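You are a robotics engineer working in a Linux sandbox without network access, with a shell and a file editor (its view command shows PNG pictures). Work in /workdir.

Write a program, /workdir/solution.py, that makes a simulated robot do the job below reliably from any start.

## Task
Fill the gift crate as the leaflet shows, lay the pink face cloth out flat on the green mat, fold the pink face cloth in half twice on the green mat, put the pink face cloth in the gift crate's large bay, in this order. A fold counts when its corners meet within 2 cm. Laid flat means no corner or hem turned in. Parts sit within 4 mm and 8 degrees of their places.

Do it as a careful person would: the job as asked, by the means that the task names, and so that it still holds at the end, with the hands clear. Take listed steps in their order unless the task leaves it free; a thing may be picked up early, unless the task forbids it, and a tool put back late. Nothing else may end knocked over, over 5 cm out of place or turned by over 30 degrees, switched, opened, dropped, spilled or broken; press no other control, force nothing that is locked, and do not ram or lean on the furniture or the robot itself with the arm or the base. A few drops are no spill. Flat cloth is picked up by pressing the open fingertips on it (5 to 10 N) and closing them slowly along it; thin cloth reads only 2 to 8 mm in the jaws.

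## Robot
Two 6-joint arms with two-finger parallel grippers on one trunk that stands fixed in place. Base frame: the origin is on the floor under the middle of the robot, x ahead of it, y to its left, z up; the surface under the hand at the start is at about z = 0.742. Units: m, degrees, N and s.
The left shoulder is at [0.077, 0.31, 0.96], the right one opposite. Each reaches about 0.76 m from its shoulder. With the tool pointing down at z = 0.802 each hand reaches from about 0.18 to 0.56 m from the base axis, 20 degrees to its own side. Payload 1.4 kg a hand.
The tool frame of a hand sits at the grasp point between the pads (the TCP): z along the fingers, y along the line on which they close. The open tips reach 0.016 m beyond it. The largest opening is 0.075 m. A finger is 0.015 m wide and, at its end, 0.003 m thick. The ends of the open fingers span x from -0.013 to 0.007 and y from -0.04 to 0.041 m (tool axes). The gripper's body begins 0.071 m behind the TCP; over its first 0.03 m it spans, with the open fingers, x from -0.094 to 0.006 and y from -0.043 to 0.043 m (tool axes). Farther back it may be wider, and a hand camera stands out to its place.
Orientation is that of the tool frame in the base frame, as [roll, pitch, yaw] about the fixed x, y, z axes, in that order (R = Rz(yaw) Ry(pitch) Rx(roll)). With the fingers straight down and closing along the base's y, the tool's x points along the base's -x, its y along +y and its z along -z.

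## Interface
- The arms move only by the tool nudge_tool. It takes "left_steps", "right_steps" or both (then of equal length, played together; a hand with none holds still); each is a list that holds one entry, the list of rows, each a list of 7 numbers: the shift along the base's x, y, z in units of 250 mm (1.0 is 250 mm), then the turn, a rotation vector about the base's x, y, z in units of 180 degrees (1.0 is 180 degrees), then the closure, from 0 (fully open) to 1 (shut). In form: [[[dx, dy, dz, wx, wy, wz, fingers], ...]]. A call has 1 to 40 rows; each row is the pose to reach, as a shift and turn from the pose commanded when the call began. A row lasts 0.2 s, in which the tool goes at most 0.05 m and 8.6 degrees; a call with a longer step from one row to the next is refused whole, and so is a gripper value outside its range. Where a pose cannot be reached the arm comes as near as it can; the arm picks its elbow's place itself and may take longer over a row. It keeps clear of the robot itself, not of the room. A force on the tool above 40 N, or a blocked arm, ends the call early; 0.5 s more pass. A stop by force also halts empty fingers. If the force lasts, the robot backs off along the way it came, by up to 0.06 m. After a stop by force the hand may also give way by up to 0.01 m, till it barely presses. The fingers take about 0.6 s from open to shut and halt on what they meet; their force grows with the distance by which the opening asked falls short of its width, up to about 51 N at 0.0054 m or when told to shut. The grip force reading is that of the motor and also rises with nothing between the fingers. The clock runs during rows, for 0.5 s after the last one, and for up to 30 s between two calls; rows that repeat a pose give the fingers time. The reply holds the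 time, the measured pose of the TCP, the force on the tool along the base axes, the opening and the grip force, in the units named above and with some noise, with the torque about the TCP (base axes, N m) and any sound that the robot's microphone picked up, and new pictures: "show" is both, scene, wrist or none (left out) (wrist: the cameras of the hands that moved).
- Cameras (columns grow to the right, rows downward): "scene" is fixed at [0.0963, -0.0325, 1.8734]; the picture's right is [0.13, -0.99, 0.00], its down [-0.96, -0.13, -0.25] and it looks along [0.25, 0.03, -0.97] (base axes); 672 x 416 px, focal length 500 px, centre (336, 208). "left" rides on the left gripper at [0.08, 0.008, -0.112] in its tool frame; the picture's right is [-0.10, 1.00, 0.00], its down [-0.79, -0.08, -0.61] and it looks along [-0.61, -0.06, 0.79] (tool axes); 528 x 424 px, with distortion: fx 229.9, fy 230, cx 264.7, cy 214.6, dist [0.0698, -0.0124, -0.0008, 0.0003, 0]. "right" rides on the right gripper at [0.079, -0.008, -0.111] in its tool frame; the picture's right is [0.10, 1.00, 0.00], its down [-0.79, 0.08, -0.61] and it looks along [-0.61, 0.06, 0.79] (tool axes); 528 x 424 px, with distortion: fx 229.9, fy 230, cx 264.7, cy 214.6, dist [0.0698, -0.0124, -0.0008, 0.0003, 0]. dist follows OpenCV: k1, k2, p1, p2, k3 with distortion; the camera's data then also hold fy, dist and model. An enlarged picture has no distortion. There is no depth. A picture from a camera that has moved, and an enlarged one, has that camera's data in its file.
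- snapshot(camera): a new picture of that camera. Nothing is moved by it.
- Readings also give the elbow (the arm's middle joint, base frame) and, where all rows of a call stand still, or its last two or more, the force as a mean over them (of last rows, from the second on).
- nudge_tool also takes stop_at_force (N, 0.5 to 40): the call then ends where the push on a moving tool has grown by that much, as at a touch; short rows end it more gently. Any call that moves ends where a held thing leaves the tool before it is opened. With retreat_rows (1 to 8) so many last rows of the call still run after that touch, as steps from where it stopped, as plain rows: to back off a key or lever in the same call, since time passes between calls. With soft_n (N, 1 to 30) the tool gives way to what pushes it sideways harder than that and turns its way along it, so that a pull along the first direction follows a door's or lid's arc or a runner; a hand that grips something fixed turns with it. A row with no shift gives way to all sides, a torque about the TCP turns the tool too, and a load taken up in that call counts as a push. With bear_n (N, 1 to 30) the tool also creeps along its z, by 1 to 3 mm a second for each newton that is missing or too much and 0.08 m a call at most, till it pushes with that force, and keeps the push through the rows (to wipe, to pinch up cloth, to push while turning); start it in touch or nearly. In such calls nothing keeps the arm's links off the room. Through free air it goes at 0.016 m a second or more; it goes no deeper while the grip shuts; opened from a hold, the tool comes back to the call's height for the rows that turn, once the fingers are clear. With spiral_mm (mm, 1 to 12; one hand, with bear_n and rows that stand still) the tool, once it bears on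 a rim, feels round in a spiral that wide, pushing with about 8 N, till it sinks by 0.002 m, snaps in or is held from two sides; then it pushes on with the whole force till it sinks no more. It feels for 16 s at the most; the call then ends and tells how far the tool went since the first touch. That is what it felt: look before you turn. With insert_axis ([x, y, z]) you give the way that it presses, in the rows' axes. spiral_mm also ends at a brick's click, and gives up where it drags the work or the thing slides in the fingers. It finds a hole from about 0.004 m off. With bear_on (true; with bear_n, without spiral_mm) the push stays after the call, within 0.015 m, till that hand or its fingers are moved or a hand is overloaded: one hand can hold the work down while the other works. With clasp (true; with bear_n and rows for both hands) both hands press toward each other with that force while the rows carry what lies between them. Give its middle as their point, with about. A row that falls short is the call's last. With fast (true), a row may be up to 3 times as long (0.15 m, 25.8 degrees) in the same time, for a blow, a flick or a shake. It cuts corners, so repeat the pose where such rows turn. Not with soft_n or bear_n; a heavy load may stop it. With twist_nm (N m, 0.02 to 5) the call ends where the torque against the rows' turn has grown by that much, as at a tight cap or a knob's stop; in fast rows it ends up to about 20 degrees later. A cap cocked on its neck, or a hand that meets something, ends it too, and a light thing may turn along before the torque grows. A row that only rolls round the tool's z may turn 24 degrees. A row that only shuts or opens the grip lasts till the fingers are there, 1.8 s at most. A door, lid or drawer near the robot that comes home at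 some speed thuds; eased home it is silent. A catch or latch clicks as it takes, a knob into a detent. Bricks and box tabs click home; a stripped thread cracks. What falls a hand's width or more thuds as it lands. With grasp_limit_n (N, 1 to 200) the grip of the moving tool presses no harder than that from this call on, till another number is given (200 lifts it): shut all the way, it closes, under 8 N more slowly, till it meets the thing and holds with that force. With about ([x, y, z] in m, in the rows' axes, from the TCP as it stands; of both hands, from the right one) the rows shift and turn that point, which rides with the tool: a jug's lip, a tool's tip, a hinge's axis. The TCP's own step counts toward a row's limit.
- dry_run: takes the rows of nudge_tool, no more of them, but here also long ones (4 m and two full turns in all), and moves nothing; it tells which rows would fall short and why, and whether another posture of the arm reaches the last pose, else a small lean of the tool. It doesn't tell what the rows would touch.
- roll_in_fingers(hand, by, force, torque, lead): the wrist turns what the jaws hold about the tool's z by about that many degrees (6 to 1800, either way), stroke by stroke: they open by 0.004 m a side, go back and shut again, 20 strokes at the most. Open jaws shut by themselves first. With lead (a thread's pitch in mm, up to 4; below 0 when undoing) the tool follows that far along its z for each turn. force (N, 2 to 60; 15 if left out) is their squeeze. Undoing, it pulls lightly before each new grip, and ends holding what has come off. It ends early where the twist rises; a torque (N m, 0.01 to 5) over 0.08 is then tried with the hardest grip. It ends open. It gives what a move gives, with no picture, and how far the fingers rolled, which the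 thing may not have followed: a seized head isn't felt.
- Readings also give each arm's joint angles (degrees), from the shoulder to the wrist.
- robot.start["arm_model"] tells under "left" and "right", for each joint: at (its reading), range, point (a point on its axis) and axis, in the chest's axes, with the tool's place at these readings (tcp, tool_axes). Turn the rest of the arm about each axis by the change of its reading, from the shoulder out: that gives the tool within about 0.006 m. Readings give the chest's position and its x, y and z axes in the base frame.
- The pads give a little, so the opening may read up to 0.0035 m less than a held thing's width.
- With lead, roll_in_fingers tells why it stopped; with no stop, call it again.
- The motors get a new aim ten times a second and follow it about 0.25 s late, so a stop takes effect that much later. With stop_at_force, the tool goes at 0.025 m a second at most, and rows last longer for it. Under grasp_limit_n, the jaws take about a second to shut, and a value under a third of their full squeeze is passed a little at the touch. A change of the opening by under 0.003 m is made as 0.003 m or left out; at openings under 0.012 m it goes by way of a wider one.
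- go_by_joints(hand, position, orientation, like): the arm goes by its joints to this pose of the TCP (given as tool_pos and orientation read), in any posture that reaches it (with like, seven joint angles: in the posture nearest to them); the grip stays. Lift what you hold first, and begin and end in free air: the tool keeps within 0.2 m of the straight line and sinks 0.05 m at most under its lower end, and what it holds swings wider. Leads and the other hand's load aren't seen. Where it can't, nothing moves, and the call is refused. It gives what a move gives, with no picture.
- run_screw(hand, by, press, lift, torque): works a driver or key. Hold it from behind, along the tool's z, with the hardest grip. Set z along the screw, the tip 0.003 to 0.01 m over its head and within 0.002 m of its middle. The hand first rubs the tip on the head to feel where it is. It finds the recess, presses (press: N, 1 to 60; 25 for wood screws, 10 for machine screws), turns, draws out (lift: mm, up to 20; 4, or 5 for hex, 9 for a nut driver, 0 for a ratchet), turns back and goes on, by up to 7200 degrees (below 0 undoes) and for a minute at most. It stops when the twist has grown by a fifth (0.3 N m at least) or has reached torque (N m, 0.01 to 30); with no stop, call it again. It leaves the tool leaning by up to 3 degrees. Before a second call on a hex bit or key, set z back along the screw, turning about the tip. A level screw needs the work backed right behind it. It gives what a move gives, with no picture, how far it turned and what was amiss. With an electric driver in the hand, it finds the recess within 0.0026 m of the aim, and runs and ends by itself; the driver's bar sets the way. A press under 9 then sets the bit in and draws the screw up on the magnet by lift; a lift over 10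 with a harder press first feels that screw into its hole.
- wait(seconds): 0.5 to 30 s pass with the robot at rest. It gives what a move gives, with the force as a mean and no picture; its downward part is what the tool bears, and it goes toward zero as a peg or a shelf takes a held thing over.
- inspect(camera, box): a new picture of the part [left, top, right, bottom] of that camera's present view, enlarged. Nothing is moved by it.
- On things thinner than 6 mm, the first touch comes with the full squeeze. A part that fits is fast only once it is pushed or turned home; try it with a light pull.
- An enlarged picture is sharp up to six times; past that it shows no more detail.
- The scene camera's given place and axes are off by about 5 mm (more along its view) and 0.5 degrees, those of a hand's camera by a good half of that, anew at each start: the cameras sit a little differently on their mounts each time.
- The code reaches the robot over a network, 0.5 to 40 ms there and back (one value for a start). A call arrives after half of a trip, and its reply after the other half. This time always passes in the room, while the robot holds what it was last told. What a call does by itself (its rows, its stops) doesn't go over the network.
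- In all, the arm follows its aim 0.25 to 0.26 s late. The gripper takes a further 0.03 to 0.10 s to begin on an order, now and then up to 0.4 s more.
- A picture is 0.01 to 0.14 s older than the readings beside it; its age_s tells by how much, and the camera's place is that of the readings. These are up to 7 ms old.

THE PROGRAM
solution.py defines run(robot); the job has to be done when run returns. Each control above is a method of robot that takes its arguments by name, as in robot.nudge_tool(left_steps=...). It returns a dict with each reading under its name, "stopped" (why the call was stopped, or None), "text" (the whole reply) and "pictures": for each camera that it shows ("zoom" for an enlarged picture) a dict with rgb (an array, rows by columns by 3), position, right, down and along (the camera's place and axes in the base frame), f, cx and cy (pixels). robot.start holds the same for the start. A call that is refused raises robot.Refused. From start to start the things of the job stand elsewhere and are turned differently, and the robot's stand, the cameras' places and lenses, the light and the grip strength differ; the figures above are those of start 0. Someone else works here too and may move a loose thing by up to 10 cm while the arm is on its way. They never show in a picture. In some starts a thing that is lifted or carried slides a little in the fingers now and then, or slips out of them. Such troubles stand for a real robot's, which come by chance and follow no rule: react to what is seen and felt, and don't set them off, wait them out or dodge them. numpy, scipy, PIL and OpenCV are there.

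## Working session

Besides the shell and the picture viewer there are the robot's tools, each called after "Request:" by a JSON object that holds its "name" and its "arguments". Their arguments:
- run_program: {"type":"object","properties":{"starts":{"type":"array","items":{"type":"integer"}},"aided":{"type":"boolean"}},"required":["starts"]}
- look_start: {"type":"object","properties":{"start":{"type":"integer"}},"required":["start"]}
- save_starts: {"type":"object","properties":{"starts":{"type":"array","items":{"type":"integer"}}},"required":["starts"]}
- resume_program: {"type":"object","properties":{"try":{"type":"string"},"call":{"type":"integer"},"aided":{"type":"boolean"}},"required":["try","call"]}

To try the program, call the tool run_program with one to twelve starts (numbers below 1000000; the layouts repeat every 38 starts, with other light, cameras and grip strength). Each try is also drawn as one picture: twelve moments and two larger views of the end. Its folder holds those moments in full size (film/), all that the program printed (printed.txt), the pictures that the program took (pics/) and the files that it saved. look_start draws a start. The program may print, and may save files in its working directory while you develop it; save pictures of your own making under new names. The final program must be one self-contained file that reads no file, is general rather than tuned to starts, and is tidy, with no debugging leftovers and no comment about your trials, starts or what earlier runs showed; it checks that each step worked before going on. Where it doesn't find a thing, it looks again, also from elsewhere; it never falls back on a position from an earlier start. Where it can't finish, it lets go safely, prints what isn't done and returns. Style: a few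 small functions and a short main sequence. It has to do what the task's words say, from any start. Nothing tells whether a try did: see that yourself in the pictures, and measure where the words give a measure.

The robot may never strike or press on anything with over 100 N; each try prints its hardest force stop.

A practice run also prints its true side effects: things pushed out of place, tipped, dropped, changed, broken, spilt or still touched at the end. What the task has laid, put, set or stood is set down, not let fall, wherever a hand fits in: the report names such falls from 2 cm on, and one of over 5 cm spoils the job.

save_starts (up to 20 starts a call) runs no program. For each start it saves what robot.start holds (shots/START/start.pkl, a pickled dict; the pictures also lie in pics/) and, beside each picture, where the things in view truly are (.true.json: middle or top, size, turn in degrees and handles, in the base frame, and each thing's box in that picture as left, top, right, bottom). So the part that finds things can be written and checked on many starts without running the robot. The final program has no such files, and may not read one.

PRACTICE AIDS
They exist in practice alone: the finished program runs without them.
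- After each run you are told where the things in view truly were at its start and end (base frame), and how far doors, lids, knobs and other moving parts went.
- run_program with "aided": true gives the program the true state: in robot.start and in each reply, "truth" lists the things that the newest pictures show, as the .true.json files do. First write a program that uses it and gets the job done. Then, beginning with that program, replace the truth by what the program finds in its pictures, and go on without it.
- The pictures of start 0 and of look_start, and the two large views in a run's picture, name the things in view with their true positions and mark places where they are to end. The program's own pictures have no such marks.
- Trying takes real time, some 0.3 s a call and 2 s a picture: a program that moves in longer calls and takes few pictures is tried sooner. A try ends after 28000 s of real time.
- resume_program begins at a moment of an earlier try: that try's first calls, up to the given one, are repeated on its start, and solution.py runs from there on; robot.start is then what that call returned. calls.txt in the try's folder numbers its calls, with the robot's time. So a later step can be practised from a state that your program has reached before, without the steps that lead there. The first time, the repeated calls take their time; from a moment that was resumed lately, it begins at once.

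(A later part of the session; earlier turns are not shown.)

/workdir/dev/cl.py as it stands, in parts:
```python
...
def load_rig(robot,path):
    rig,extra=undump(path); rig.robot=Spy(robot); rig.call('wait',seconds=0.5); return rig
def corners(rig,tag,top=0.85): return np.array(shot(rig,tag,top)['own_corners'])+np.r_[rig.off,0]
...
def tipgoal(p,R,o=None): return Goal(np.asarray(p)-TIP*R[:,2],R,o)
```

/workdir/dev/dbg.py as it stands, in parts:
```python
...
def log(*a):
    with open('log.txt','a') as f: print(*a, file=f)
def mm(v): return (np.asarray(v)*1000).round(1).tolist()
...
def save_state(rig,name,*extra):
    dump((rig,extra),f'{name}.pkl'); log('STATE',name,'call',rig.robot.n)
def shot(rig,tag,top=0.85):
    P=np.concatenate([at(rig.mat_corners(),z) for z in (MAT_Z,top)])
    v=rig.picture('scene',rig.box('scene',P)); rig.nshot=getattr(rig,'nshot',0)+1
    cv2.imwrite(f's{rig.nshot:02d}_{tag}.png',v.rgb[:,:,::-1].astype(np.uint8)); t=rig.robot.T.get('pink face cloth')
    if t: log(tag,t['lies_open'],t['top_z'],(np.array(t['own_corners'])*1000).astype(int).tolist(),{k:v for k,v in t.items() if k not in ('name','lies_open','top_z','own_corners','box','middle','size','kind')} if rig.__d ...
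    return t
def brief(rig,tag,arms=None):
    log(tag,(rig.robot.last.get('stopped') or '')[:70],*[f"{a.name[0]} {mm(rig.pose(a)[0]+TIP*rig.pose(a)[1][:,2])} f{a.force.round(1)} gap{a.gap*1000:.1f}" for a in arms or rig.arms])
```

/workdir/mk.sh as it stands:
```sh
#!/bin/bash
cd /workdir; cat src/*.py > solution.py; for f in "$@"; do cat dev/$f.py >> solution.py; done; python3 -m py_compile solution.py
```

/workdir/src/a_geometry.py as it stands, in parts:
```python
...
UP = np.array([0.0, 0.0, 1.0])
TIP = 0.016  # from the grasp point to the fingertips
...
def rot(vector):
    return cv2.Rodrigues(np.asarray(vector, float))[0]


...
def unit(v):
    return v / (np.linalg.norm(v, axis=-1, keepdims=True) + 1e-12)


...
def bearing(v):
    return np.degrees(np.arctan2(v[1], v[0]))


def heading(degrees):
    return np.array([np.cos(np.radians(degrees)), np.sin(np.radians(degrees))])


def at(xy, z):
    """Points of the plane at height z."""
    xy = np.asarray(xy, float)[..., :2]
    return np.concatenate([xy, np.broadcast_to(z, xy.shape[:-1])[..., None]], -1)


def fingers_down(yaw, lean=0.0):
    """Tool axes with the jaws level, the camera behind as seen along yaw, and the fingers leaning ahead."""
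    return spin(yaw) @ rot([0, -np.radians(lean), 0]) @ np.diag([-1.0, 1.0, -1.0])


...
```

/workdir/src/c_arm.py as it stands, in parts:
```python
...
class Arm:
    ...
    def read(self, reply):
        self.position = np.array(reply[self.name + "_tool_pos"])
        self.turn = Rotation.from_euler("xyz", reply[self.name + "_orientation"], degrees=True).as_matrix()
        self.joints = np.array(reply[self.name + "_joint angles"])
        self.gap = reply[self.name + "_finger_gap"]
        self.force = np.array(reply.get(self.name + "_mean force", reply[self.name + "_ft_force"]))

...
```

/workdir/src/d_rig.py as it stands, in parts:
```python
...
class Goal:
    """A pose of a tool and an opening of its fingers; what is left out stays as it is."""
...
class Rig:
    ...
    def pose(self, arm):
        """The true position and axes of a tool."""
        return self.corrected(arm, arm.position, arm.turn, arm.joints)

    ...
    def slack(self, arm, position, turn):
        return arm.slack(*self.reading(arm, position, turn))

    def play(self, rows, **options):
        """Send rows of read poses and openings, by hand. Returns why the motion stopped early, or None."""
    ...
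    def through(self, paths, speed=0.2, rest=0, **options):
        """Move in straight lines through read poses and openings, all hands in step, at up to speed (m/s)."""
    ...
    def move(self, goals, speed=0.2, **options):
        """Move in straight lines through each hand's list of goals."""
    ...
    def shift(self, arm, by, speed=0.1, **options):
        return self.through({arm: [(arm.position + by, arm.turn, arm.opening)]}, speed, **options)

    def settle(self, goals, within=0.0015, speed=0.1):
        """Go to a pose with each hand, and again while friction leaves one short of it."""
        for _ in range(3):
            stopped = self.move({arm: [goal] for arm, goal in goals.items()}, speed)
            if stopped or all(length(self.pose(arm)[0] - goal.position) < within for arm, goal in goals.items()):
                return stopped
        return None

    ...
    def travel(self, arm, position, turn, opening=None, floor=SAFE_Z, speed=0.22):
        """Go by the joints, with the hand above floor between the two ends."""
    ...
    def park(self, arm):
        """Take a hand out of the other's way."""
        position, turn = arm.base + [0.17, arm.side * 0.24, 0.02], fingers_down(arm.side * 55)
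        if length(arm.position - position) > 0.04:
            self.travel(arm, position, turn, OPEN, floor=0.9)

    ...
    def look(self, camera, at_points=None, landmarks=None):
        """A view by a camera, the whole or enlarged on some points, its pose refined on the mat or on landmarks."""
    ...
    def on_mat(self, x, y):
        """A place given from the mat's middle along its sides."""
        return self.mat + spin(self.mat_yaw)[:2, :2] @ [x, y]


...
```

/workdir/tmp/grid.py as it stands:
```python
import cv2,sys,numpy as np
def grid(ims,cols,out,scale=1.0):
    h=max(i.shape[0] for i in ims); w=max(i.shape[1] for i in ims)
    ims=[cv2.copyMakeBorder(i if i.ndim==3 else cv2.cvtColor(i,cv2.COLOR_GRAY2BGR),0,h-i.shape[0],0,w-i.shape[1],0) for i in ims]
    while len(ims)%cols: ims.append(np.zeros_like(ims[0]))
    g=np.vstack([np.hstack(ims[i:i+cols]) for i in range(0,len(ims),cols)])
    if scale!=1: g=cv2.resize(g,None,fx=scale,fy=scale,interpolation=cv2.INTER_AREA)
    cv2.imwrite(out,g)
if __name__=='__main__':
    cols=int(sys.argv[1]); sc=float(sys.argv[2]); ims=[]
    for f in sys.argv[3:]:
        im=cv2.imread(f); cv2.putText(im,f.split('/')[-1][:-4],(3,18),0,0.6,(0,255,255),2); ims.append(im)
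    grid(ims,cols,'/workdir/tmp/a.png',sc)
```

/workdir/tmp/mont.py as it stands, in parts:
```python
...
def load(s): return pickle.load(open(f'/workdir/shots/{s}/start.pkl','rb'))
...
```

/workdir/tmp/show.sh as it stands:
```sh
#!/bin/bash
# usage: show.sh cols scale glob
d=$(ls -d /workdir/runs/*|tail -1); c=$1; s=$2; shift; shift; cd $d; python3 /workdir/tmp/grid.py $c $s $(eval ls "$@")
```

```bash
cd /workdir; cat runs/011_start5/log.txt; ls runs/011_start5/pics | tail -12;  tmp/show.sh 3 0.7 's0*.png $(ls pics/*zoom.png | tail -3 | head -2)'
```

```text
back  l [296.5, 17.3, 1008.2] f[ 2.  -3.8  2. ] gap6.1 r [297.3, -176.8, 1012.9] f[0.4 1.  0.5] gap2.9
back 0.31 1.026 [[230, 67, 816], [234, -179, 795], [308, -178, 1002], [305, 29, 997]] 
half  l [420.6, 23.2, 872.0] f[-3.   2.6 -0.5] gap6.1 r [417.8, -181.7, 868.4] f[-3.1 -0.6  0.3] gap2.7
half 0.55 0.89 [[304, 81, 745], [304, -181, 745], [430, -179, 855], [430, 36, 860]] 
down  l [525.0, 16.5, 755.0] f[-4.7  2.9  1.4] gap6.1 r [525.4, -177.8, 756.7] f[-3.8 -0.5  1.1] gap2.9
down 0.93 0.772 [[320, 85, 745], [309, -183, 745], [538, -182, 745], [534, 33, 745]] 
lift  l [531.0, 13.5, 830.7] f[ 0.7 -0.5 -1.6] gap30.1 r [531.7, -175.5, 832.4] f[ 0.9  0.3 -2.2] gap29.8
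flat 1.0 0.752 [[320, 84, 746], [310, -183, 745], [568, -199, 745], [581, 64, 747]] {'centre': [0.445, -0.06, 0.745], 'corners': [[0.31, -0.183, 0.745], [0.568, -0.199, 0.745], [0.581, 0.064, 0.747], [0.32, 0.084, 0.746]]}
STATE flat call 15
056_zoom.json
056_zoom.png
059_zoom.json
059_zoom.png
061_zoom.json
061_zoom.png
066_zoom.json
066_zoom.png
068_zoom.json
068_zoom.png
071_zoom.json
071_zoom.png
```

View /workdir/tmp/a.png

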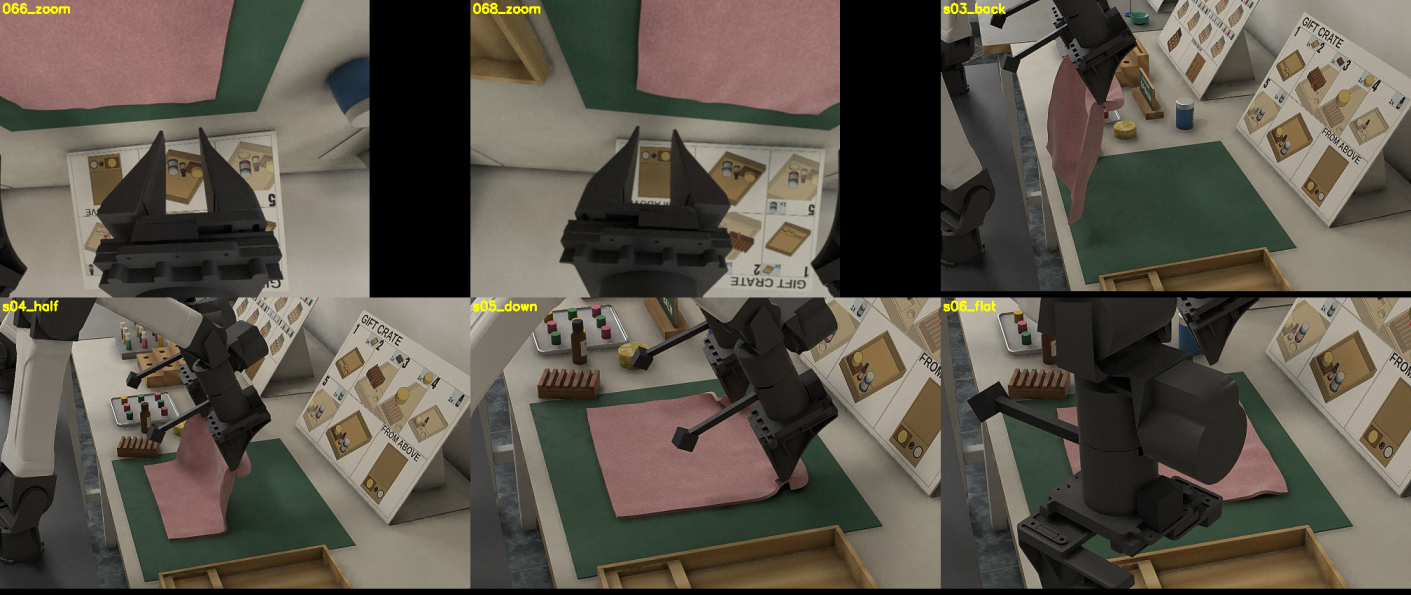

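```bash
cd /workdir; tail -3 runs/011_start5/calls.txt
cat >> dev/cl.py <<'E'
def apinch(rig,T,gap=0.04,force=7,rows=8):
    """T: arm -> (xy of centre, R, anchor direction xy (unit, toward the fixed finger) or 0)"""
    for a,(xy,R,d) in T.items(): rig.travel(a,at(xy,0.80)-TIP*R[:,2],R,gap,floor=0.80)
    rig.settle({a:Goal(at(xy,0.758)-TIP*R[:,2],R) for a,(xy,R,d) in T.items()},0.002); brief(rig,' near',list(T))
    for a,(xy,R,d) in T.items():
        rig.shift(a,-0.03*UP,stop_at_force=4); brief(rig,' touch',[a])
    P={}
    for a,(xy,R,d) in T.items():
        P[a]=[(a.position,a.turn,gap)]*3+[(a.position+at(d,0)*gap/2*t,a.turn,gap*(1-t)) for t in np.arange(1,rows+1)/rows]
    rig.play(P,bear_n=force,insert_axis=[0,0,-1]); brief(rig,' shut',list(T))
def tip(rig,a): p,R=rig.pose(a); return p+TIP*R[:,2]
def report(c,pairs): log('   meet',[mm(c[i]-c[j])[:2] for i,j in pairs])
E
cat > dev/e6.py <<'E'
def run(robot):
    rig=load_rig(robot,'/workdir/runs/011_start5/flat.pkl'); L,R=rig.arms
    c=corners(rig,'flat')[:,:2]
    ex=unit(c[3]+c[2]-c[0]-c[1]); ey=np.array([-ex[1],ex[0]]); yaw=bearing(ex)
    gap=0.04; ix=0.018; iy=0.006+gap/2
    T={L:(c[0]+ix*ex-iy*ey,fingers_down(yaw,15),-ey),R:(c[1]+ix*ex+iy*ey,fingers_down(yaw,15),ey)}
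    apinch(rig,T,gap); shot(rig,'pinched')
    S={a:tip(rig,a) for a in rig.arms}; E={L:c[3]-ix*ex-(iy+gap/2)*ey,R:c[2]-ix*ex+(iy+gap/2)*ey}
    def path(ts): return {a:[tipgoal(at(S[a][:2]+(E[a]-S[a][:2])*t,0.745+h),fingers_down(yaw,15+5*t)) for t,h in ts] for a in rig.arms}
    rig.move(path([(0.04,0.03),(0.2,0.07),(0.5,0.095)]),0.08); brief(rig,'top'); shot(rig,'top')
    rig.move(path([(0.8,0.06),(0.96,0.025),(1.0,0.012)]),0.08); brief(rig,'down'); shot(rig,'down')
    rig.through({a:[(a.position,a.turn,0.03)] for a in rig.arms},rest=2); shot(rig,'open')
    rig.move({a:[Goal(rig.pose(a)[0]+0.08*UP+at(0.02*ex,0))] for a in rig.arms},0.1); brief(rig,'lift')
    rig.look('left'); rig.look('right')
    rig.full=1; c=corners(rig,'fold1'); report(c,[(0,3),(1,2)]); save_state(rig,'fold1')
E
./mk.sh dbg cl e6
```

```text
55 87.9 s inspect
56 91.6 s nudge_tool
57 91.6 s inspect
```

Request:
{"name": "resume_program", "arguments": {"try": "011_start5", "call": 57, "aided": true}}

```text
start 5: the program ran to its end; ended at 120 s after 23 calls; force stops 0; side effects: none; picture: runs/012_start5/film.png
truly, at the start (base frame, m): soap dish middle [0.307, 0.153, 0.753], turned -20.0 degrees; round soap middle [0.422, 0.217, 0.752], turned 49.0 degrees; bath oil vial middle [0.338, 0.242, 0.776], turned 86.0 degrees; salt jar middle [0.566, 0.221, 0.773], turned 124.0 degrees; pink face cloth middle [0.436, -0.08, 0.763], its own corners [[0.425, -0.007, 0.746], [0.382, -0.103, 0.745], [0.491, -0.207, 0.745], [0.482, 0.011, 0.747]], 34% lying open; green mat top [0.433, -0.075, 0.742], turned 90.0 degrees; gift crate's large bay top [0.452, -0.4, 0.745], turned 90.0 degrees; green cap middle [0.311, 0.309, 0.753], turned -90.0 degrees; yellow cap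 middle [0.353, 0.309, 0.753], turned -90.0 degrees; pink cap middle [0.394, 0.309, 0.753], turned -90.0 degrees; pink cap middle [0.311, 0.35, 0.753], turned -90.0 degrees; yellow cap middle [0.353, 0.35, 0.753], turned -90.0 degrees; green cap middle [0.394, 0.35, 0.753], turned -90.0 degrees; cap tray middle [0.353, 0.35, 0.744], turned -90.0 degrees; yellow cap middle [0.311, 0.392, 0.753], turned -90.0 degrees; green cap middle [0.353, 0.392, 0.753], turned -90.0 degrees
truly, at the end (base frame, m): soap dish middle [0.307, 0.153, 0.753], turned -20.0 degrees; round soap middle [0.422, 0.217, 0.752], turned 49.0 degrees; bath oil vial middle [0.338, 0.242, 0.776], turned 86.0 degrees; salt jar middle [0.566, 0.221, 0.773], turned 124.0 degrees; pink face cloth middle [0.529, -0.066, 0.751], its own corners [[0.54, 0.032, 0.756], [0.525, -0.179, 0.76], [0.576, -0.201, 0.745], [0.581, 0.066, 0.747]], 43% lying open; green mat top [0.433, -0.075, 0.742], turned 90.0 degrees; gift crate's large bay top [0.452, -0.4, 0.745], turned 90.0 degrees; gift leaflet middle [0.786, -0.026, 0.873], turned -86.0 degrees; gift crate middle [0.408, -0.4, 0.756], turned -90.0 degrees; pink cap middle [0.394, 0.309, 0.753], turned -90.0 degrees; display sign middle [0.508, 0.35, 0.78], turned -90.0 degrees; sign rest middle [0.508, 0.35, 0.749], turned -90.0 degrees; green cap middle [0.394, 0.35, 0.753], turned -90.0 degrees; green cap middle [0.311, 0.309, 0.753], turned -90.0 degrees; cap tray middle [0.353, 0.35, 0.744], turned -90.0 degrees; pink cap middle [0.394, 0.392, 0.753], turned -90.0 degrees
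```

```bash
cd /workdir; d=$(ls -d runs/*|tail -1); cat $d/log.txt; tmp/show.sh 3 0.7 's*.png $(ls pics/*zoom.png | tail -3 | head -2)'
```

```text
flat 1.0 0.752 [[320, 84, 746], [310, -183, 745], [568, -199, 745], [581, 64, 747]] 
 near  l [328.9, 50.2, 757.3] f[-1.   1.6  1. ] gap40.2 r [324.9, -162.7, 758.7] f[-2.3 -0.4  0.7] gap40.0
 touch stopped in row 2 (left hand): the force on the tool changed by as much l [326.7, 51.7, 745.2] f[-1.   0.4  3. ] gap40.2
 touch stopped in row 2 (right hand): the force on the tool changed by as muc r [321.8, -164.3, 746.3] f[1.3 0.8 2.7] gap40.0
 shut  l [328.0, 34.5, 744.4] f[-0.8  3.9  7.8] gap4.3 r [327.4, -147.0, 745.7] f[-0.9 -2.8  7.8] gap5.0
pinched 0.94 0.757 [[322, 54, 743], [320, -162, 745], [568, -199, 745], [581, 64, 747]] 
top  l [440.3, 19.8, 837.8] f[-4.1  3.2  0.5] gap4.2 r [438.2, -147.1, 839.1] f[-3.3 -1.1  1.1] gap4.8
top 0.56 0.85 [[431, 35, 827], [429, -153, 825], [568, -200, 745], [580, 64, 747]] 
down  l [553.0, 13.5, 758.6] f[-2.8  2.   1. ] gap4.2 r [538.4, -157.5, 757.2] f[-5.4 -1.8  1.4] gap4.8
down 0.42 0.771 [[544, 30, 751], [525, -168, 756], [573, -201, 745], [584, 64, 747]] 
open 0.43 0.776 [[539, 32, 755], [525, -175, 756], [574, -201, 745], [581, 65, 747]] 
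lift  l [554.5, 14.2, 767.7] f[-2.6  0.6  0.1] gap30.1 r [547.7, -156.4, 768.4] f[-0.3 -0.4 -1.5] gap29.8
fold1 0.43 0.78 [[540, 32, 756], [525, -179, 760], [576, -201, 745], [581, 66, 747]] {'centre': [0.529, -0.066, 0.751], 'corners': [[0.481, 0.07, 0.75], [0.473, -0.199, 0.746], [0.576, -0.201, 0.745], [0.581, 0.066, 0.747]]}
   meet [[-41.0, -34.0], [-51.0, 22.0]]
STATE fold1 call 23
```

View /workdir/tmp/a.png

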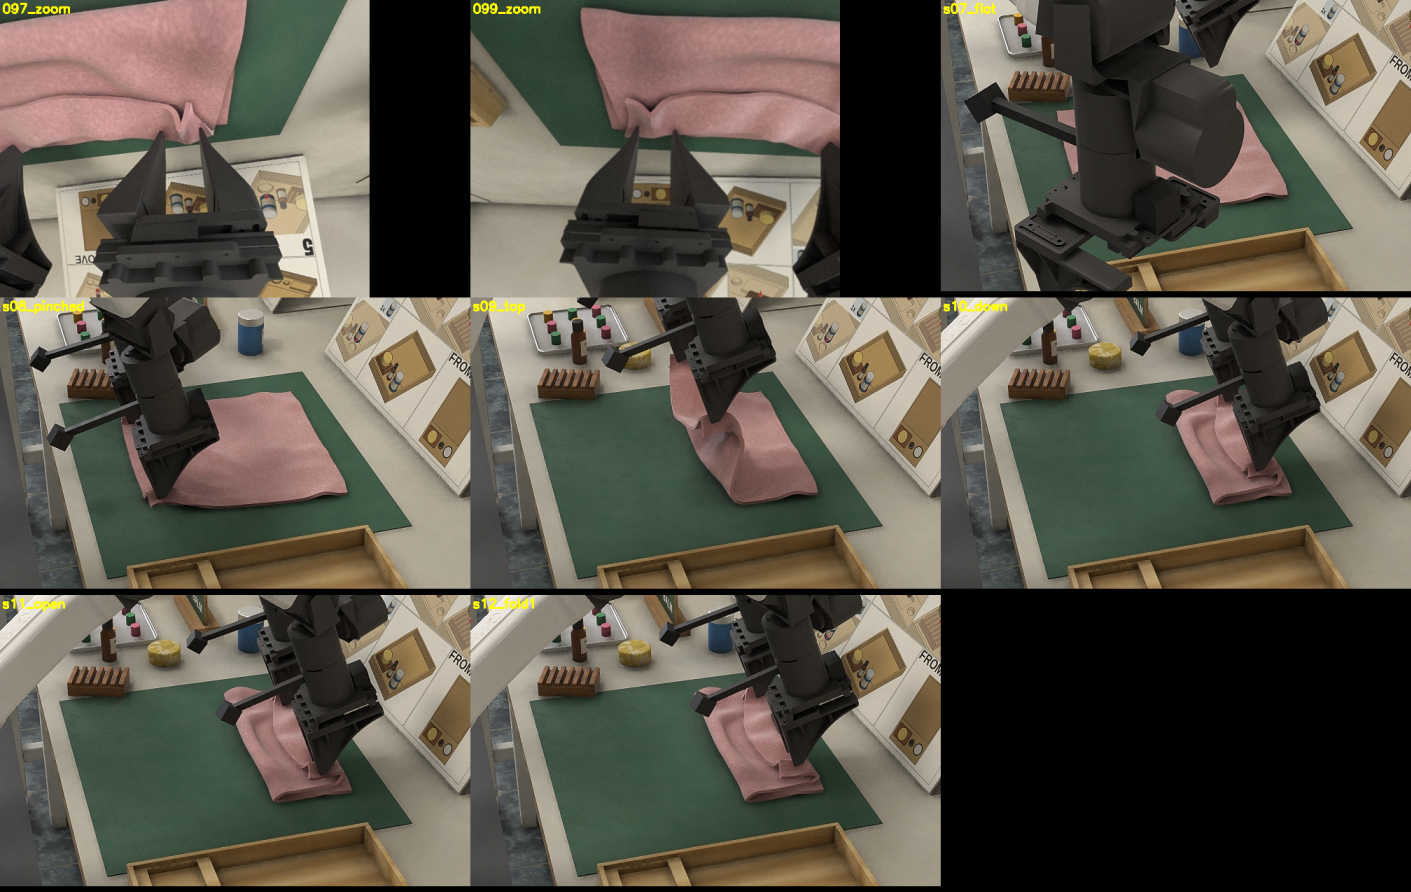

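```bash
cd /workdir; python3 - <<'E'
import pickle
st=pickle.load(open('/workdir/shots/0/start.pkl','rb')); print(st['arm_model']['left']['range'])
s=open('dev/cl.py').read()
s+='''
def chk(rig,goals):
    for a,gs in goals.items():
        s=[round(rig.slack(a,g.position,g.turn)) for g in gs]
        if min(s)<1: log('   SLACK',a.name,s)
    return goals
def roll(R,deg): return R@rot([np.radians(deg),0,0])
'''
open('dev/cl.py','w').write(s)
E
cat > dev/e7.py <<'E'
def run(robot):
    rig=load_rig(robot,'/workdir/runs/011_start5/flat.pkl'); L,R=rig.arms
    c=corners(rig,'flat')[:,:2]
    ex=unit(c[3]+c[2]-c[0]-c[1]); ey=np.array([-ex[1],ex[0]]); yaw=bearing(ex)
    gap=0.04; T={}; E={}; Y={}
    for a,far,near in ((L,3,0),(R,2,1)):
        Q=c[far]-a.side*0.014*ey
        for tw,lean in [(t,l) for t in (75,60,45) for l in (20,30,38)]:
            u=heading(yaw+a.side*(90-tw)); I=Q-0.032*u; Rr=fingers_down(yaw-a.side*tw,lean)
            if rig.slack(a,at(I+gap/2*u,0.79)-TIP*Rr[:,2],Rr)>3: break
        log(a.name,tw,lean); T[a]=(I+gap/2*u,Rr,-u); Y[a]=(tw,lean)
        d=I-c[far]; E[a]=c[near]-(d@ex)*ex+(d@ey)*ey+0.005*ex
    apinch(rig,T,gap); shot(rig,'pinched'); rig.look('left'); rig.look('right')
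    S={a:tip(rig,a) for a in rig.arms}
    def path(ts): return chk(rig,{a:[tipgoal(at(S[a][:2]+(E[a]-S[a][:2])*t,0.745+h),fingers_down(yaw-a.side*(Y[a][0]+(95-Y[a][0])*t),Y[a][1]+(25-Y[a][1])*t)) for t,h in ts] for a in rig.arms})
    rig.move(path([(0.04,0.03),(0.2,0.07),(0.5,0.09)]),0.08); brief(rig,'top'); shot(rig,'top')
    rig.move(path([(0.8,0.06),(0.96,0.028),(1.0,0.016)]),0.08); brief(rig,'down'); shot(rig,'down')
    rig.through({a:[(a.position,a.turn,0.04)] for a in rig.arms},rest=2); shot(rig,'open')
    rig.move({a:[Goal(rig.pose(a)[0]-at(0.05*ex,0)),Goal(rig.pose(a)[0]+0.08*UP-at(0.05*ex,0))] for a in rig.arms},0.08); brief(rig,'lift')
    rig.look('left'); rig.look('right')
    rig.full=1; c=corners(rig,'fold1'); report(c,[(0,3),(1,2)]); save_state(rig,'fold1')
E
./mk.sh dbg cl e7
```

```text
[[-148.0, 173.0], [-88.0, 118.0], [0.0, 0.0], [2.0, 175.0], [-88.0, 88.0], [2.0, 178.0], [-118.0, 118.0]]
```

Request:
{"name": "resume_program", "arguments": {"try": "011_start5", "call": 57, "aided": true}}

```text
start 5: the program ran to its end; ended at 123 s after 27 calls; force stops 0; side effects: none; picture: runs/013_start5/film.png
truly, at the start (base frame, m): soap dish middle [0.307, 0.153, 0.753], turned -20.0 degrees; round soap middle [0.422, 0.217, 0.752], turned 49.0 degrees; bath oil vial middle [0.338, 0.242, 0.776], turned 86.0 degrees; salt jar middle [0.566, 0.221, 0.773], turned 124.0 degrees; pink face cloth middle [0.436, -0.08, 0.763], its own corners [[0.425, -0.007, 0.746], [0.382, -0.103, 0.745], [0.491, -0.207, 0.745], [0.482, 0.011, 0.747]], 34% lying open; green mat top [0.433, -0.075, 0.742], turned 90.0 degrees; gift crate's large bay top [0.452, -0.4, 0.745], turned 90.0 degrees; green cap middle [0.311, 0.309, 0.753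], turned -90.0 degrees; yellow cap middle [0.353, 0.309, 0.753], turned -90.0 degrees; pink cap middle [0.394, 0.309, 0.753], turned -90.0 degrees; pink cap middle [0.311, 0.35, 0.753], turned -90.0 degrees; yellow cap middle [0.353, 0.35, 0.753], turned -90.0 degrees; green cap middle [0.394, 0.35, 0.753], turned -90.0 degrees; cap tray middle [0.353, 0.35, 0.744], turned -90.0 degrees; yellow cap middle [0.311, 0.392, 0.753], turned -90.0 degrees; green cap middle [0.353, 0.392, 0.753], turned -90.0 degrees
truly, at the end (base frame, m): soap dish middle [0.307, 0.153, 0.753], turned -20.0 degrees; round soap middle [0.422, 0.217, 0.752], turned 49.0 degrees; bath oil vial middle [0.338, 0.242, 0.776], turned 86.0 degrees; salt jar middle [0.566, 0.221, 0.773], turned 124.0 degrees; pink face cloth middle [0.38, -0.054, 0.748], its own corners [[0.322, 0.083, 0.746], [0.315, -0.184, 0.745], [0.314, -0.181, 0.759], [0.322, 0.079, 0.755]], 51% lying open; green mat top [0.433, -0.075, 0.742], turned 90.0 degrees; gift crate's large bay top [0.452, -0.4, 0.745], turned 90.0 degrees; green cap middle [0.311, 0.309, 0.753], turned -90.0 degrees; gift crate middle [0.408, -0.4, 0.756], turned -90.0 degrees; pink cap middle [0.311, 0.35, 0.753], turned -90.0 degrees; cap tray middle [0.353, 0.35, 0.744], turned -90.0 degrees; yellow cap middle [0.311, 0.392, 0.753], turned -90.0 degrees; green cap middle [0.353, 0.392, 0.753], turned -90.0 degrees; display sign middle [0.508, 0.35, 0.78], turned -90.0 degrees; sign rest middle [0.508, 0.35, 0.749], turned -90.0 degrees; lavender soap middle [0.368, -0.595, 0.752], turned -86.0 degrees
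truly, parts that move: brown soap box left front ear turns from 90 (shut) to 0 (open) degrees: 0 at the start, 0 to 0 on the way, 0 at the end; brown soap box left side turns from 90 (shut) to 0 (open) degrees: 0 at the start, 0 to 0 on the way, 0 at the end; brown soap box inner wall turns from 90 (shut) to 0 (open) degrees: 0 at the start, 0 to 0 on the way, 0 at the end; brown soap box wall top turns from 90 (shut) to 0 (open) degrees: 0 at the start, 0 to 0 on the way, 0 at the end; brown soap box front wall turns from 90 (shut) to 0 (open) degrees: -0 at the start, -0 to -0 on the way, -0 at the end
```

```bash
cd /workdir; d=$(ls -d runs/*|tail -1); cat $d/log.txt; tmp/show.sh 3 0.65 '$(ls s*.png|tail -5) $(ls pics/*zoom.png | tail -8 | head -2) $(ls pics/*zoom.png | tail -3 | head -2)'
```

```text
flat 1.0 0.752 [[320, 84, 746], [310, -183, 745], [568, -199, 745], [581, 64, 747]] 
left 75 30
right 75 20
 near  l [563.4, 41.4, 759.0] f[-7.1  2.2  0.5] gap40.2 r [551.2, -185.8, 757.2] f[-3.5 -0.3 -0.1] gap39.8
 touch stopped in row 2 (left hand): the force on the tool changed by as much l [559.8, 40.3, 746.7] f[ 6.7 -2.6  3.2] gap40.2
 touch stopped in row 2 (right hand): the force on the tool changed by as muc r [550.6, -186.0, 747.8] f[-4.4 -0.8  1.5] gap39.8
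 shut  l [552.2, 31.8, 745.3] f[5.9 0.4 7.5] gap3.4 r [542.5, -178.9, 746.0] f[ 5.4 -0.1  8. ] gap5.0
pinched 0.97 0.756 [[327, 84, 745], [315, -184, 745], [550, -188, 745], [563, 50, 753]] 
top  l [437.8, 49.2, 825.4] f[ 3.8 -1.7 -0.6] gap3.4 r [429.1, -177.1, 826.7] f[ 3.5  0.3 -0.6] gap4.5
top 0.6 0.836 [[327, 84, 746], [315, -184, 745], [435, -183, 822], [447, 63, 831]] 
down  l [343.9, 54.2, 763.2] f[ 0.5 -0.3  1.4] gap3.4 r [338.1, -169.5, 764.5] f[-0.1 -0.6  1.8] gap4.5
down 0.51 0.775 [[322, 83, 746], [315, -184, 745], [347, -176, 762], [355, 67, 770]] 
open 0.51 0.783 [[322, 83, 746], [315, -184, 745], [336, -175, 783], [340, 67, 783]] 
lift  l [300.6, 53.9, 841.2] f[ 0.5  0.2 -2.4] gap40.4 r [295.1, -160.0, 842.2] f[ 1.4 -0.7 -2.1] gap39.4
fold1 0.51 0.76 [[322, 83, 746], [315, -184, 745], [314, -181, 759], [322, 79, 755]] {'centre': [0.38, -0.054, 0.748], 'corners': [[0.315, -0.184, 0.745], [0.442, -0.192, 0.755], [0.454, 0.077, 0.749], [0.322, 0.083, 0.746]]}
   meet [[0.0, 4.0], [1.0, -3.0]]
STATE fold1 call 27
```

View /workdir/tmp/a.png

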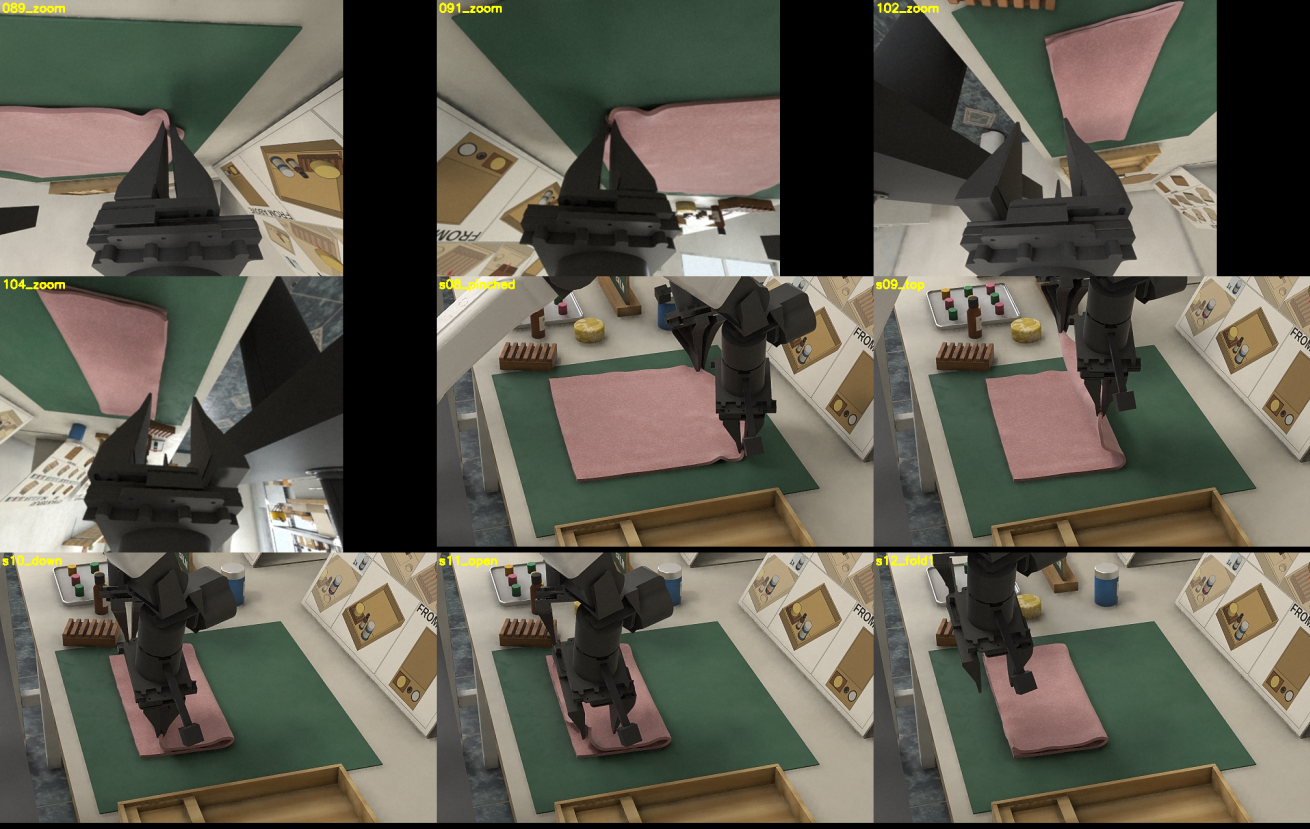

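```bash
cd /workdir; tail -1 runs/013_start5/calls.txt
cat > dev/e8.py <<'E'
def run(robot):
    rig=load_rig(robot,'/workdir/runs/013_start5/fold1.pkl'); L,R=rig.arms
    rig.park(R)
    t=shot(rig,'f1'); q=np.array(t['corners'])[:,:2]+rig.off  # near right, far right, far left, near left
    A=(q[2]+q[3])/2; B=(q[0]+q[1])/2; u=unit(A-B); yaw=bearing(u)-90
    gap=0.045; I=A-0.037*u; a=L
    R0=roll(fingers_down(yaw,10),4); log(R0[:,1])
    if R0[2,1]>0: R0=roll(fingers_down(yaw,10),-4)
    apinch(rig,{a:(I+gap/2*u,R0,-u)},gap); shot(rig,'pinched'); rig.look('left')
    S=tip(rig,a); E=B+(0.037+0.008)*u
    def path(ts): return chk(rig,{a:[tipgoal(at(S[:2]+(E-S[:2])*t,0.748+h),fingers_down(yaw,10)) for t,h in ts]})
    rig.move(path([(0.04,0.03),(0.2,0.065),(0.5,0.085)]),0.08); brief(rig,'top'); shot(rig,'top')
    rig.move(path([(0.8,0.06),(0.96,0.034),(1.0,0.024)]),0.08); brief(rig,'down'); shot(rig,'down')
    rig.through({a:[(a.position,a.turn,0.045)]},rest=2); shot(rig,'open')
    rig.move({a:[Goal(rig.pose(a)[0]-at(0.06*u,0)),Goal(rig.pose(a)[0]+0.08*UP-at(0.06*u,0))]},0.08); brief(rig,'lift')
    rig.look('left'); rig.park(L)
    rig.full=1; c=corners(rig,'fold2'); report(c,[(0,3),(1,2),(0,1),(3,2)]); save_state(rig,'fold2')
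E
./mk.sh dbg cl e8
```

```text
84 122.7 s inspect
```

Request:
{"name": "resume_program", "arguments": {"try": "013_start5", "call": 84, "aided": true}}

```text
start 5: the program ran to its end; ended at 148 s after 22 calls; force stops 0; side effects: none; picture: runs/014_start5/film.png
truly, at the start (base frame, m): soap dish middle [0.307, 0.153, 0.753], turned -20.0 degrees; round soap middle [0.422, 0.217, 0.752], turned 49.0 degrees; bath oil vial middle [0.338, 0.242, 0.776], turned 86.0 degrees; salt jar middle [0.566, 0.221, 0.773], turned 124.0 degrees; pink face cloth middle [0.436, -0.08, 0.763], its own corners [[0.425, -0.007, 0.746], [0.382, -0.103, 0.745], [0.491, -0.207, 0.745], [0.482, 0.011, 0.747]], 34% lying open; green mat top [0.433, -0.075, 0.742], turned 90.0 degrees; gift crate's large bay top [0.452, -0.4, 0.745], turned 90.0 degrees; green cap middle [0.311, 0.309, 0.753], turned -90.0 degrees; yellow cap middle [0.353, 0.309, 0.753], turned -90.0 degrees; pink cap middle [0.394, 0.309, 0.753], turned -90.0 degrees; pink cap middle [0.311, 0.35, 0.753], turned -90.0 degrees; yellow cap middle [0.353, 0.35, 0.753], turned -90.0 degrees; green cap middle [0.394, 0.35, 0.753], turned -90.0 degrees; cap tray middle [0.353, 0.35, 0.744], turned -90.0 degrees; yellow cap middle [0.311, 0.392, 0.753], turned -90.0 degrees; green cap middle [0.353, 0.392, 0.753], turned -90.0 degrees
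truly, at the end (base frame, m): soap dish middle [0.307, 0.153, 0.753], turned -20.0 degrees; bath oil vial middle [0.338, 0.242, 0.776], turned 86.0 degrees; salt jar middle [0.566, 0.221, 0.773], turned 124.0 degrees; pink face cloth middle [0.376, -0.116, 0.754], its own corners [[0.306, -0.161, 0.764], [0.316, -0.18, 0.745], [0.312, -0.178, 0.752], [0.308, -0.174, 0.762]], 28% lying open; gift crate's large bay top [0.452, -0.4, 0.745], turned 90.0 degrees; lavender soap middle [0.368, -0.595, 0.752], turned -86.0 degrees; gift crate middle [0.408, -0.4, 0.756], turned -90.0 degrees; brown soap box left front ear middle [0.322, -0.709, 0.741], turned to 0.0 degrees (shut 90.0, open 0.0); charcoal soap middle [0.478, -0.6, 0.752], turned -95.0 degrees; brown soap box left side middle [0.417, -0.709, 0.741], turned to 0.0 degrees (shut 90.0, open 0.0); brown soap box inner wall middle [0.278, -0.82, 0.741], turned to 0.0 degrees (shut 90.0, open 0.0); brown soap box wall top middle [0.3, -0.82, 0.741], turned to 0.0 degrees (shut 90.0, open 0.0); brown soap box front wall middle [0.323, -0.82, 0.741], turned to -0.0 degrees (shut 90.0, open 0.0); brown soap box left back ear middle [0.51, -0.709, 0.741], turned to 0.0 degrees (shut 90.0, open 0.0); brown soap box middle [0.417, -0.82, 0.741], turned -90.0 degrees; gift leaflet middle [0.786, -0.026, 0.873], turned -86.0 degrees
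truly, parts that move: brown soap box left front ear turns from 90 (shut) to 0 (open) degrees: 0 at the start, 0 to 0 on the way, 0 at the end; brown soap box left side turns from 90 (shut) to 0 (open) degrees: 0 at the start, 0 to 0 on the way, 0 at the end; brown soap box inner wall turns from 90 (shut) to 0 (open) degrees: 0 at the start, 0 to 0 on the way, 0 at the end; brown soap box wall top turns from 90 (shut) to 0 (open) degrees: 0 at the start, 0 to 0 on the way, 0 at the end; brown soap box front wall turns from 90 (shut) to 0 (open) degrees: -0 at the start, -0 to -0 on the way, -0 at the end; brown soap box left back ear turns from 90 (shut) to 0 (open) degrees: 0 at the start, 0 to 0 on the way, 0 at the end
```

```bash
cd /workdir; d=$(ls -d runs/*|tail -1); cat $d/log.txt; tmp/show.sh 3 0.65 '$(ls s*.png|tail -6) $(ls pics/*zoom.png | tail -6 | head -1) $(ls pics/*zoom.png | tail -2 | head -1)'
```

```text
f1 0.51 0.76 [[322, 83, 746], [315, -184, 745], [314, -181, 759], [322, 79, 755]] 
[ 0.0474  0.9965 -0.0687]
 near  l [380.7, 59.6, 757.4] f[-0.7 -0.5  2. ] gap43.3
 touch stopped in row 2 (left hand): the force on the tool changed by as much l [381.3, 59.3, 745.1] f[-1.4  2.3  2.4] gap43.3
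 shut  l [381.5, 37.8, 745.5] f[-2.8  4.3  9.2] gap8.1
pinched 0.48 0.769 [[341, 81, 755], [315, -180, 745], [314, -177, 759], [339, 76, 769]] 
top  l [380.7, -60.7, 830.8] f[-3.5  3.6  0.4] gap7.3 r [231.3, -542.0, 964.6] f[ 0.3  0.5 -0.2] gap74.5
top 0.3 0.857 [[337, -24, 838], [315, -180, 745], [314, -177, 759], [332, -35, 856]] 
   SLACK left [7, -5, -6]
down  l [370.1, -125.2, 793.8] f[-1.9  2.2  0. ] gap7.3 r [231.3, -542.0, 964.6] f[-0.6  0.  -0.4] gap74.5
down 0.27 0.821 [[329, -87, 802], [315, -180, 745], [314, -177, 759], [324, -100, 821]] 
open 0.28 0.775 [[306, -161, 764], [316, -180, 745], [312, -178, 752], [308, -174, 762]] 
lift  l [368.3, -123.0, 792.6] f[-1.6  2.9  2.1] gap45.3 r [231.3, -542.0, 964.6] f[-0.5  1.6 -0.2] gap74.5
fold2 0.28 0.775 [[306, -161, 764], [316, -180, 745], [312, -178, 752], [308, -174, 762]] {'centre': [0.376, -0.116, 0.754], 'corners': [[0.312, -0.178, 0.752], [0.442, -0.187, 0.755], [0.449, -0.057, 0.752], [0.316, -0.045, 0.76]]}
   meet [[-2.0, 13.0], [4.0, -2.0], [-10.0, 19.0], [-4.0, 4.0]]
STATE fold2 call 22
```

View /workdir/tmp/a.png

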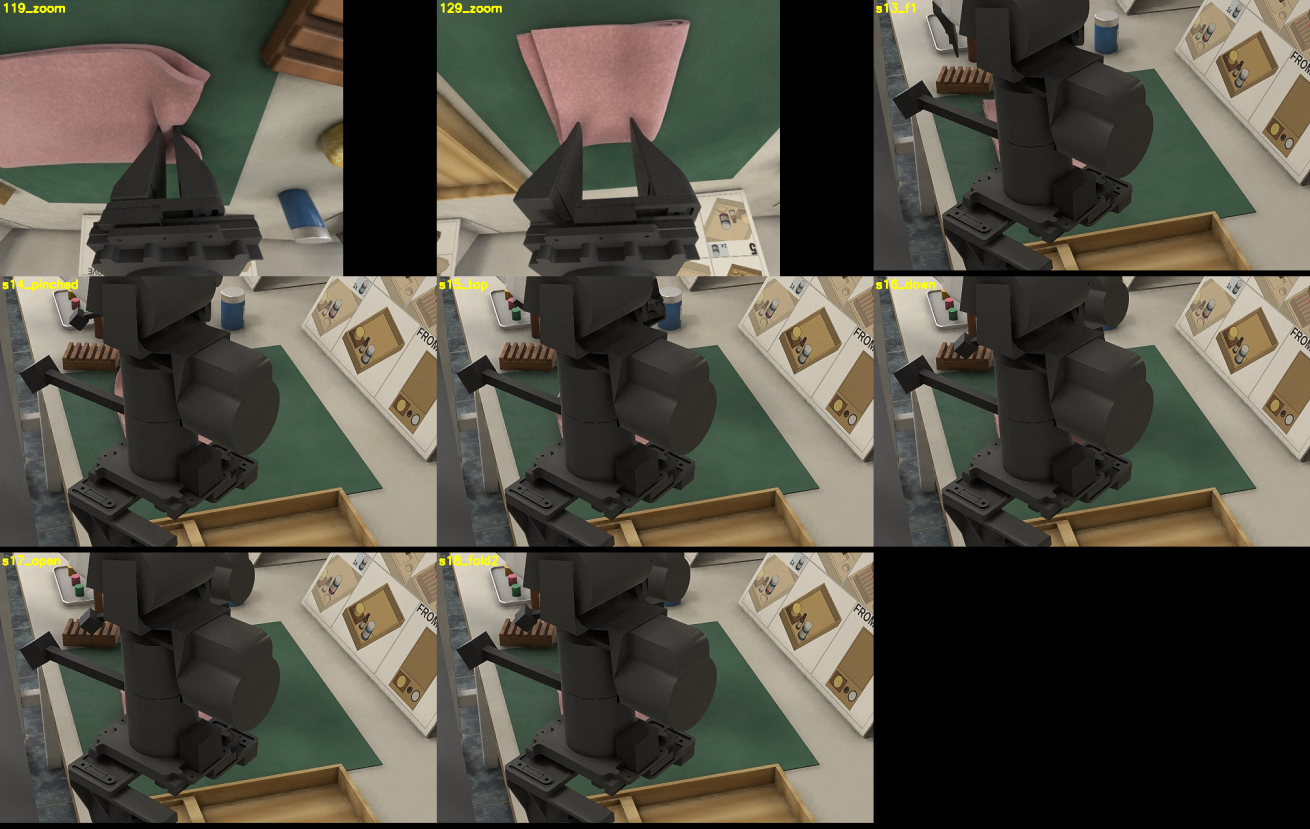

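```bash
cd /workdir; tail -1 runs/014_start5/calls.txt
cat > dev/e9.py <<'E'
def run(robot):
    rig=load_rig(robot,'/workdir/runs/014_start5/fold2.pkl'); L,R=rig.arms
    t=shot(rig,'f2'); q=np.array(t['corners'])[:,:2]+rig.off  # near right, far right, far left, near left
    A=(q[0]+q[1])/2; B=(q[2]+q[3])/2; u=unit(A-B); yaw=bearing(u)+90
    gap=0.055; I=A-0.046*u; a=R
    R0=roll(fingers_down(yaw,5),-6); log(R0[:,1])
    if R0[2,1]<0: R0=roll(fingers_down(yaw,5),6)
    import types
    apinch(rig,{a:(I+gap/2*u,R0,-u)},gap,z0=0.775); shot(rig,'pinched'); rig.look('right')
    S=tip(rig,a); bay=rig.on_mat(0.019,-0.325); T=fingers_down(0,5)
    rig.move(chk(rig,{a:[tipgoal(S+[0,0.01,0.04],R0),tipgoal(S+[0,0.05,0.12],T),tipgoal(at([bay[0],S[1]],0.90),T)]}),0.08); brief(rig,'up'); shot(rig,'up'); rig.look('right')
    rig.move(chk(rig,{a:[tipgoal(at(bay+[0,0.04],0.90),T),tipgoal(at(bay+[0,0.04],0.86),T)]}),0.08); brief(rig,'over'); shot(rig,'over'); rig.look('right')
    rig.move(chk(rig,{a:[tipgoal(at(bay+[0,0.02],0.82),T),tipgoal(at(bay+[0,-0.02],0.775),T),tipgoal(at(bay+[0,-0.025],0.762),T)]}),0.06); brief(rig,'down'); shot(rig,'down'); rig.look('right')
    rig.through({a:[(a.position,a.turn,0.055)]},rest=2); shot(rig,'open')
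    rig.move({a:[Goal(rig.pose(a)[0]+0.04*UP),Goal(rig.pose(a)[0]+0.15*UP+[0.03,0.02,0])]},0.08); brief(rig,'lift')
    rig.look('right')
    rig.full=1; c=corners(rig,'bay'); report(c,[(0,3),(1,2),(0,1),(3,2)]); save_state(rig,'bay')
E
sed -i 's/def apinch(rig,T,gap=0.04,force=7,rows=8)/def apinch(rig,T,gap=0.04,force=7,rows=8,z0=0.758)/; s/rig.settle({a:Goal(at(xy,0.758)/rig.settle({a:Goal(at(xy,z0)/; s/rig.shift(a,-0.03\*UP,stop_at_force=4); brief(rig,. touch.,\[a\])$/rig.shift(a,-0.04*UP,stop_at_force=4); brief(rig," touch",[a])/' dev/cl.py
./mk.sh dbg cl e9
```

```text
106 148.1 s inspect
```

Request:
{"name": "resume_program", "arguments": {"try": "014_start5", "call": 106, "aided": true}}

```text
start 5: the program ran to its end; ended at 173 s after 29 calls; force stops 0; side effects: none; picture: runs/015_start5/film.png
truly, at the start (base frame, m): soap dish middle [0.307, 0.153, 0.753], turned -20.0 degrees; round soap middle [0.422, 0.217, 0.752], turned 49.0 degrees; bath oil vial middle [0.338, 0.242, 0.776], turned 86.0 degrees; salt jar middle [0.566, 0.221, 0.773], turned 124.0 degrees; pink face cloth middle [0.436, -0.08, 0.763], its own corners [[0.425, -0.007, 0.746], [0.382, -0.103, 0.745], [0.491, -0.207, 0.745], [0.482, 0.011, 0.747]], 34% lying open; green mat top [0.433, -0.075, 0.742], turned 90.0 degrees; gift crate's large bay top [0.452, -0.4, 0.745], turned 90.0 degrees; green cap middle [0.311, 0.309, 0.753], turned -90.0 degrees; yellow cap middle [0.353, 0.309, 0.753], turned -90.0 degrees; pink cap middle [0.394, 0.309, 0.753], turned -90.0 degrees; pink cap middle [0.311, 0.35, 0.753], turned -90.0 degrees; yellow cap middle [0.353, 0.35, 0.753], turned -90.0 degrees; green cap middle [0.394, 0.35, 0.753], turned -90.0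 degrees; cap tray middle [0.353, 0.35, 0.744], turned -90.0 degrees; yellow cap middle [0.311, 0.392, 0.753], turned -90.0 degrees; green cap middle [0.353, 0.392, 0.753], turned -90.0 degrees
truly, at the end (base frame, m): soap dish middle [0.307, 0.153, 0.753], turned -20.0 degrees; round soap middle [0.422, 0.217, 0.752], turned 49.0 degrees; bath oil vial middle [0.338, 0.242, 0.776], turned 86.0 degrees; salt jar middle [0.566, 0.221, 0.773], turned 124.0 degrees; pink face cloth middle [0.376, -0.116, 0.754], its own corners [[0.306, -0.161, 0.764], [0.316, -0.18, 0.745], [0.312, -0.178, 0.752], [0.308, -0.174, 0.762]], 28% lying open; green mat top [0.433, -0.075, 0.742], turned 90.0 degrees; gift crate's large bay top [0.452, -0.4, 0.745], turned 90.0 degrees; gift crate middle [0.408, -0.4, 0.756], turned -90.0 degrees; charcoal soap middle [0.478, -0.6, 0.752], turned -95.0 degrees; lavender soap middle [0.368, -0.595, 0.752], turned -86.0 degrees; brown soap box left back ear middle [0.51, -0.709, 0.741], turned to 0.0 degrees (shut 90.0, open 0.0); brown soap box left side middle [0.417, -0.709, 0.741], turned to 0.0 degrees (shut 90.0, open 0.0); brown soap box left lid wing middle [0.601, -0.718, 0.741], turned to 0.0 degrees (shut 90.0, open 0.0); gift leaflet middle [0.786, -0.026, 0.873], turned -86.0 degrees; pink cap middle [0.394, 0.309, 0.753], turned -90.0 degrees
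truly, parts that move: brown soap box left lid wing turns from 90 (shut) to 0 (open) degrees: 0 at the start, 0 to 0 on the way, 0 at the end; brown soap box lid turns from 90 (shut) to 0 (open) degrees: 0 at the start, 0 to 0 on the way, 0 at the end; brown soap box left back ear turns from 90 (shut) to 0 (open) degrees: 0 at the start, 0 to 0 on the way, 0 at the end; brown soap box left side turns from 90 (shut) to 0 (open) degrees: 0 at the start, 0 to 0 on the way, 0 at the end
```

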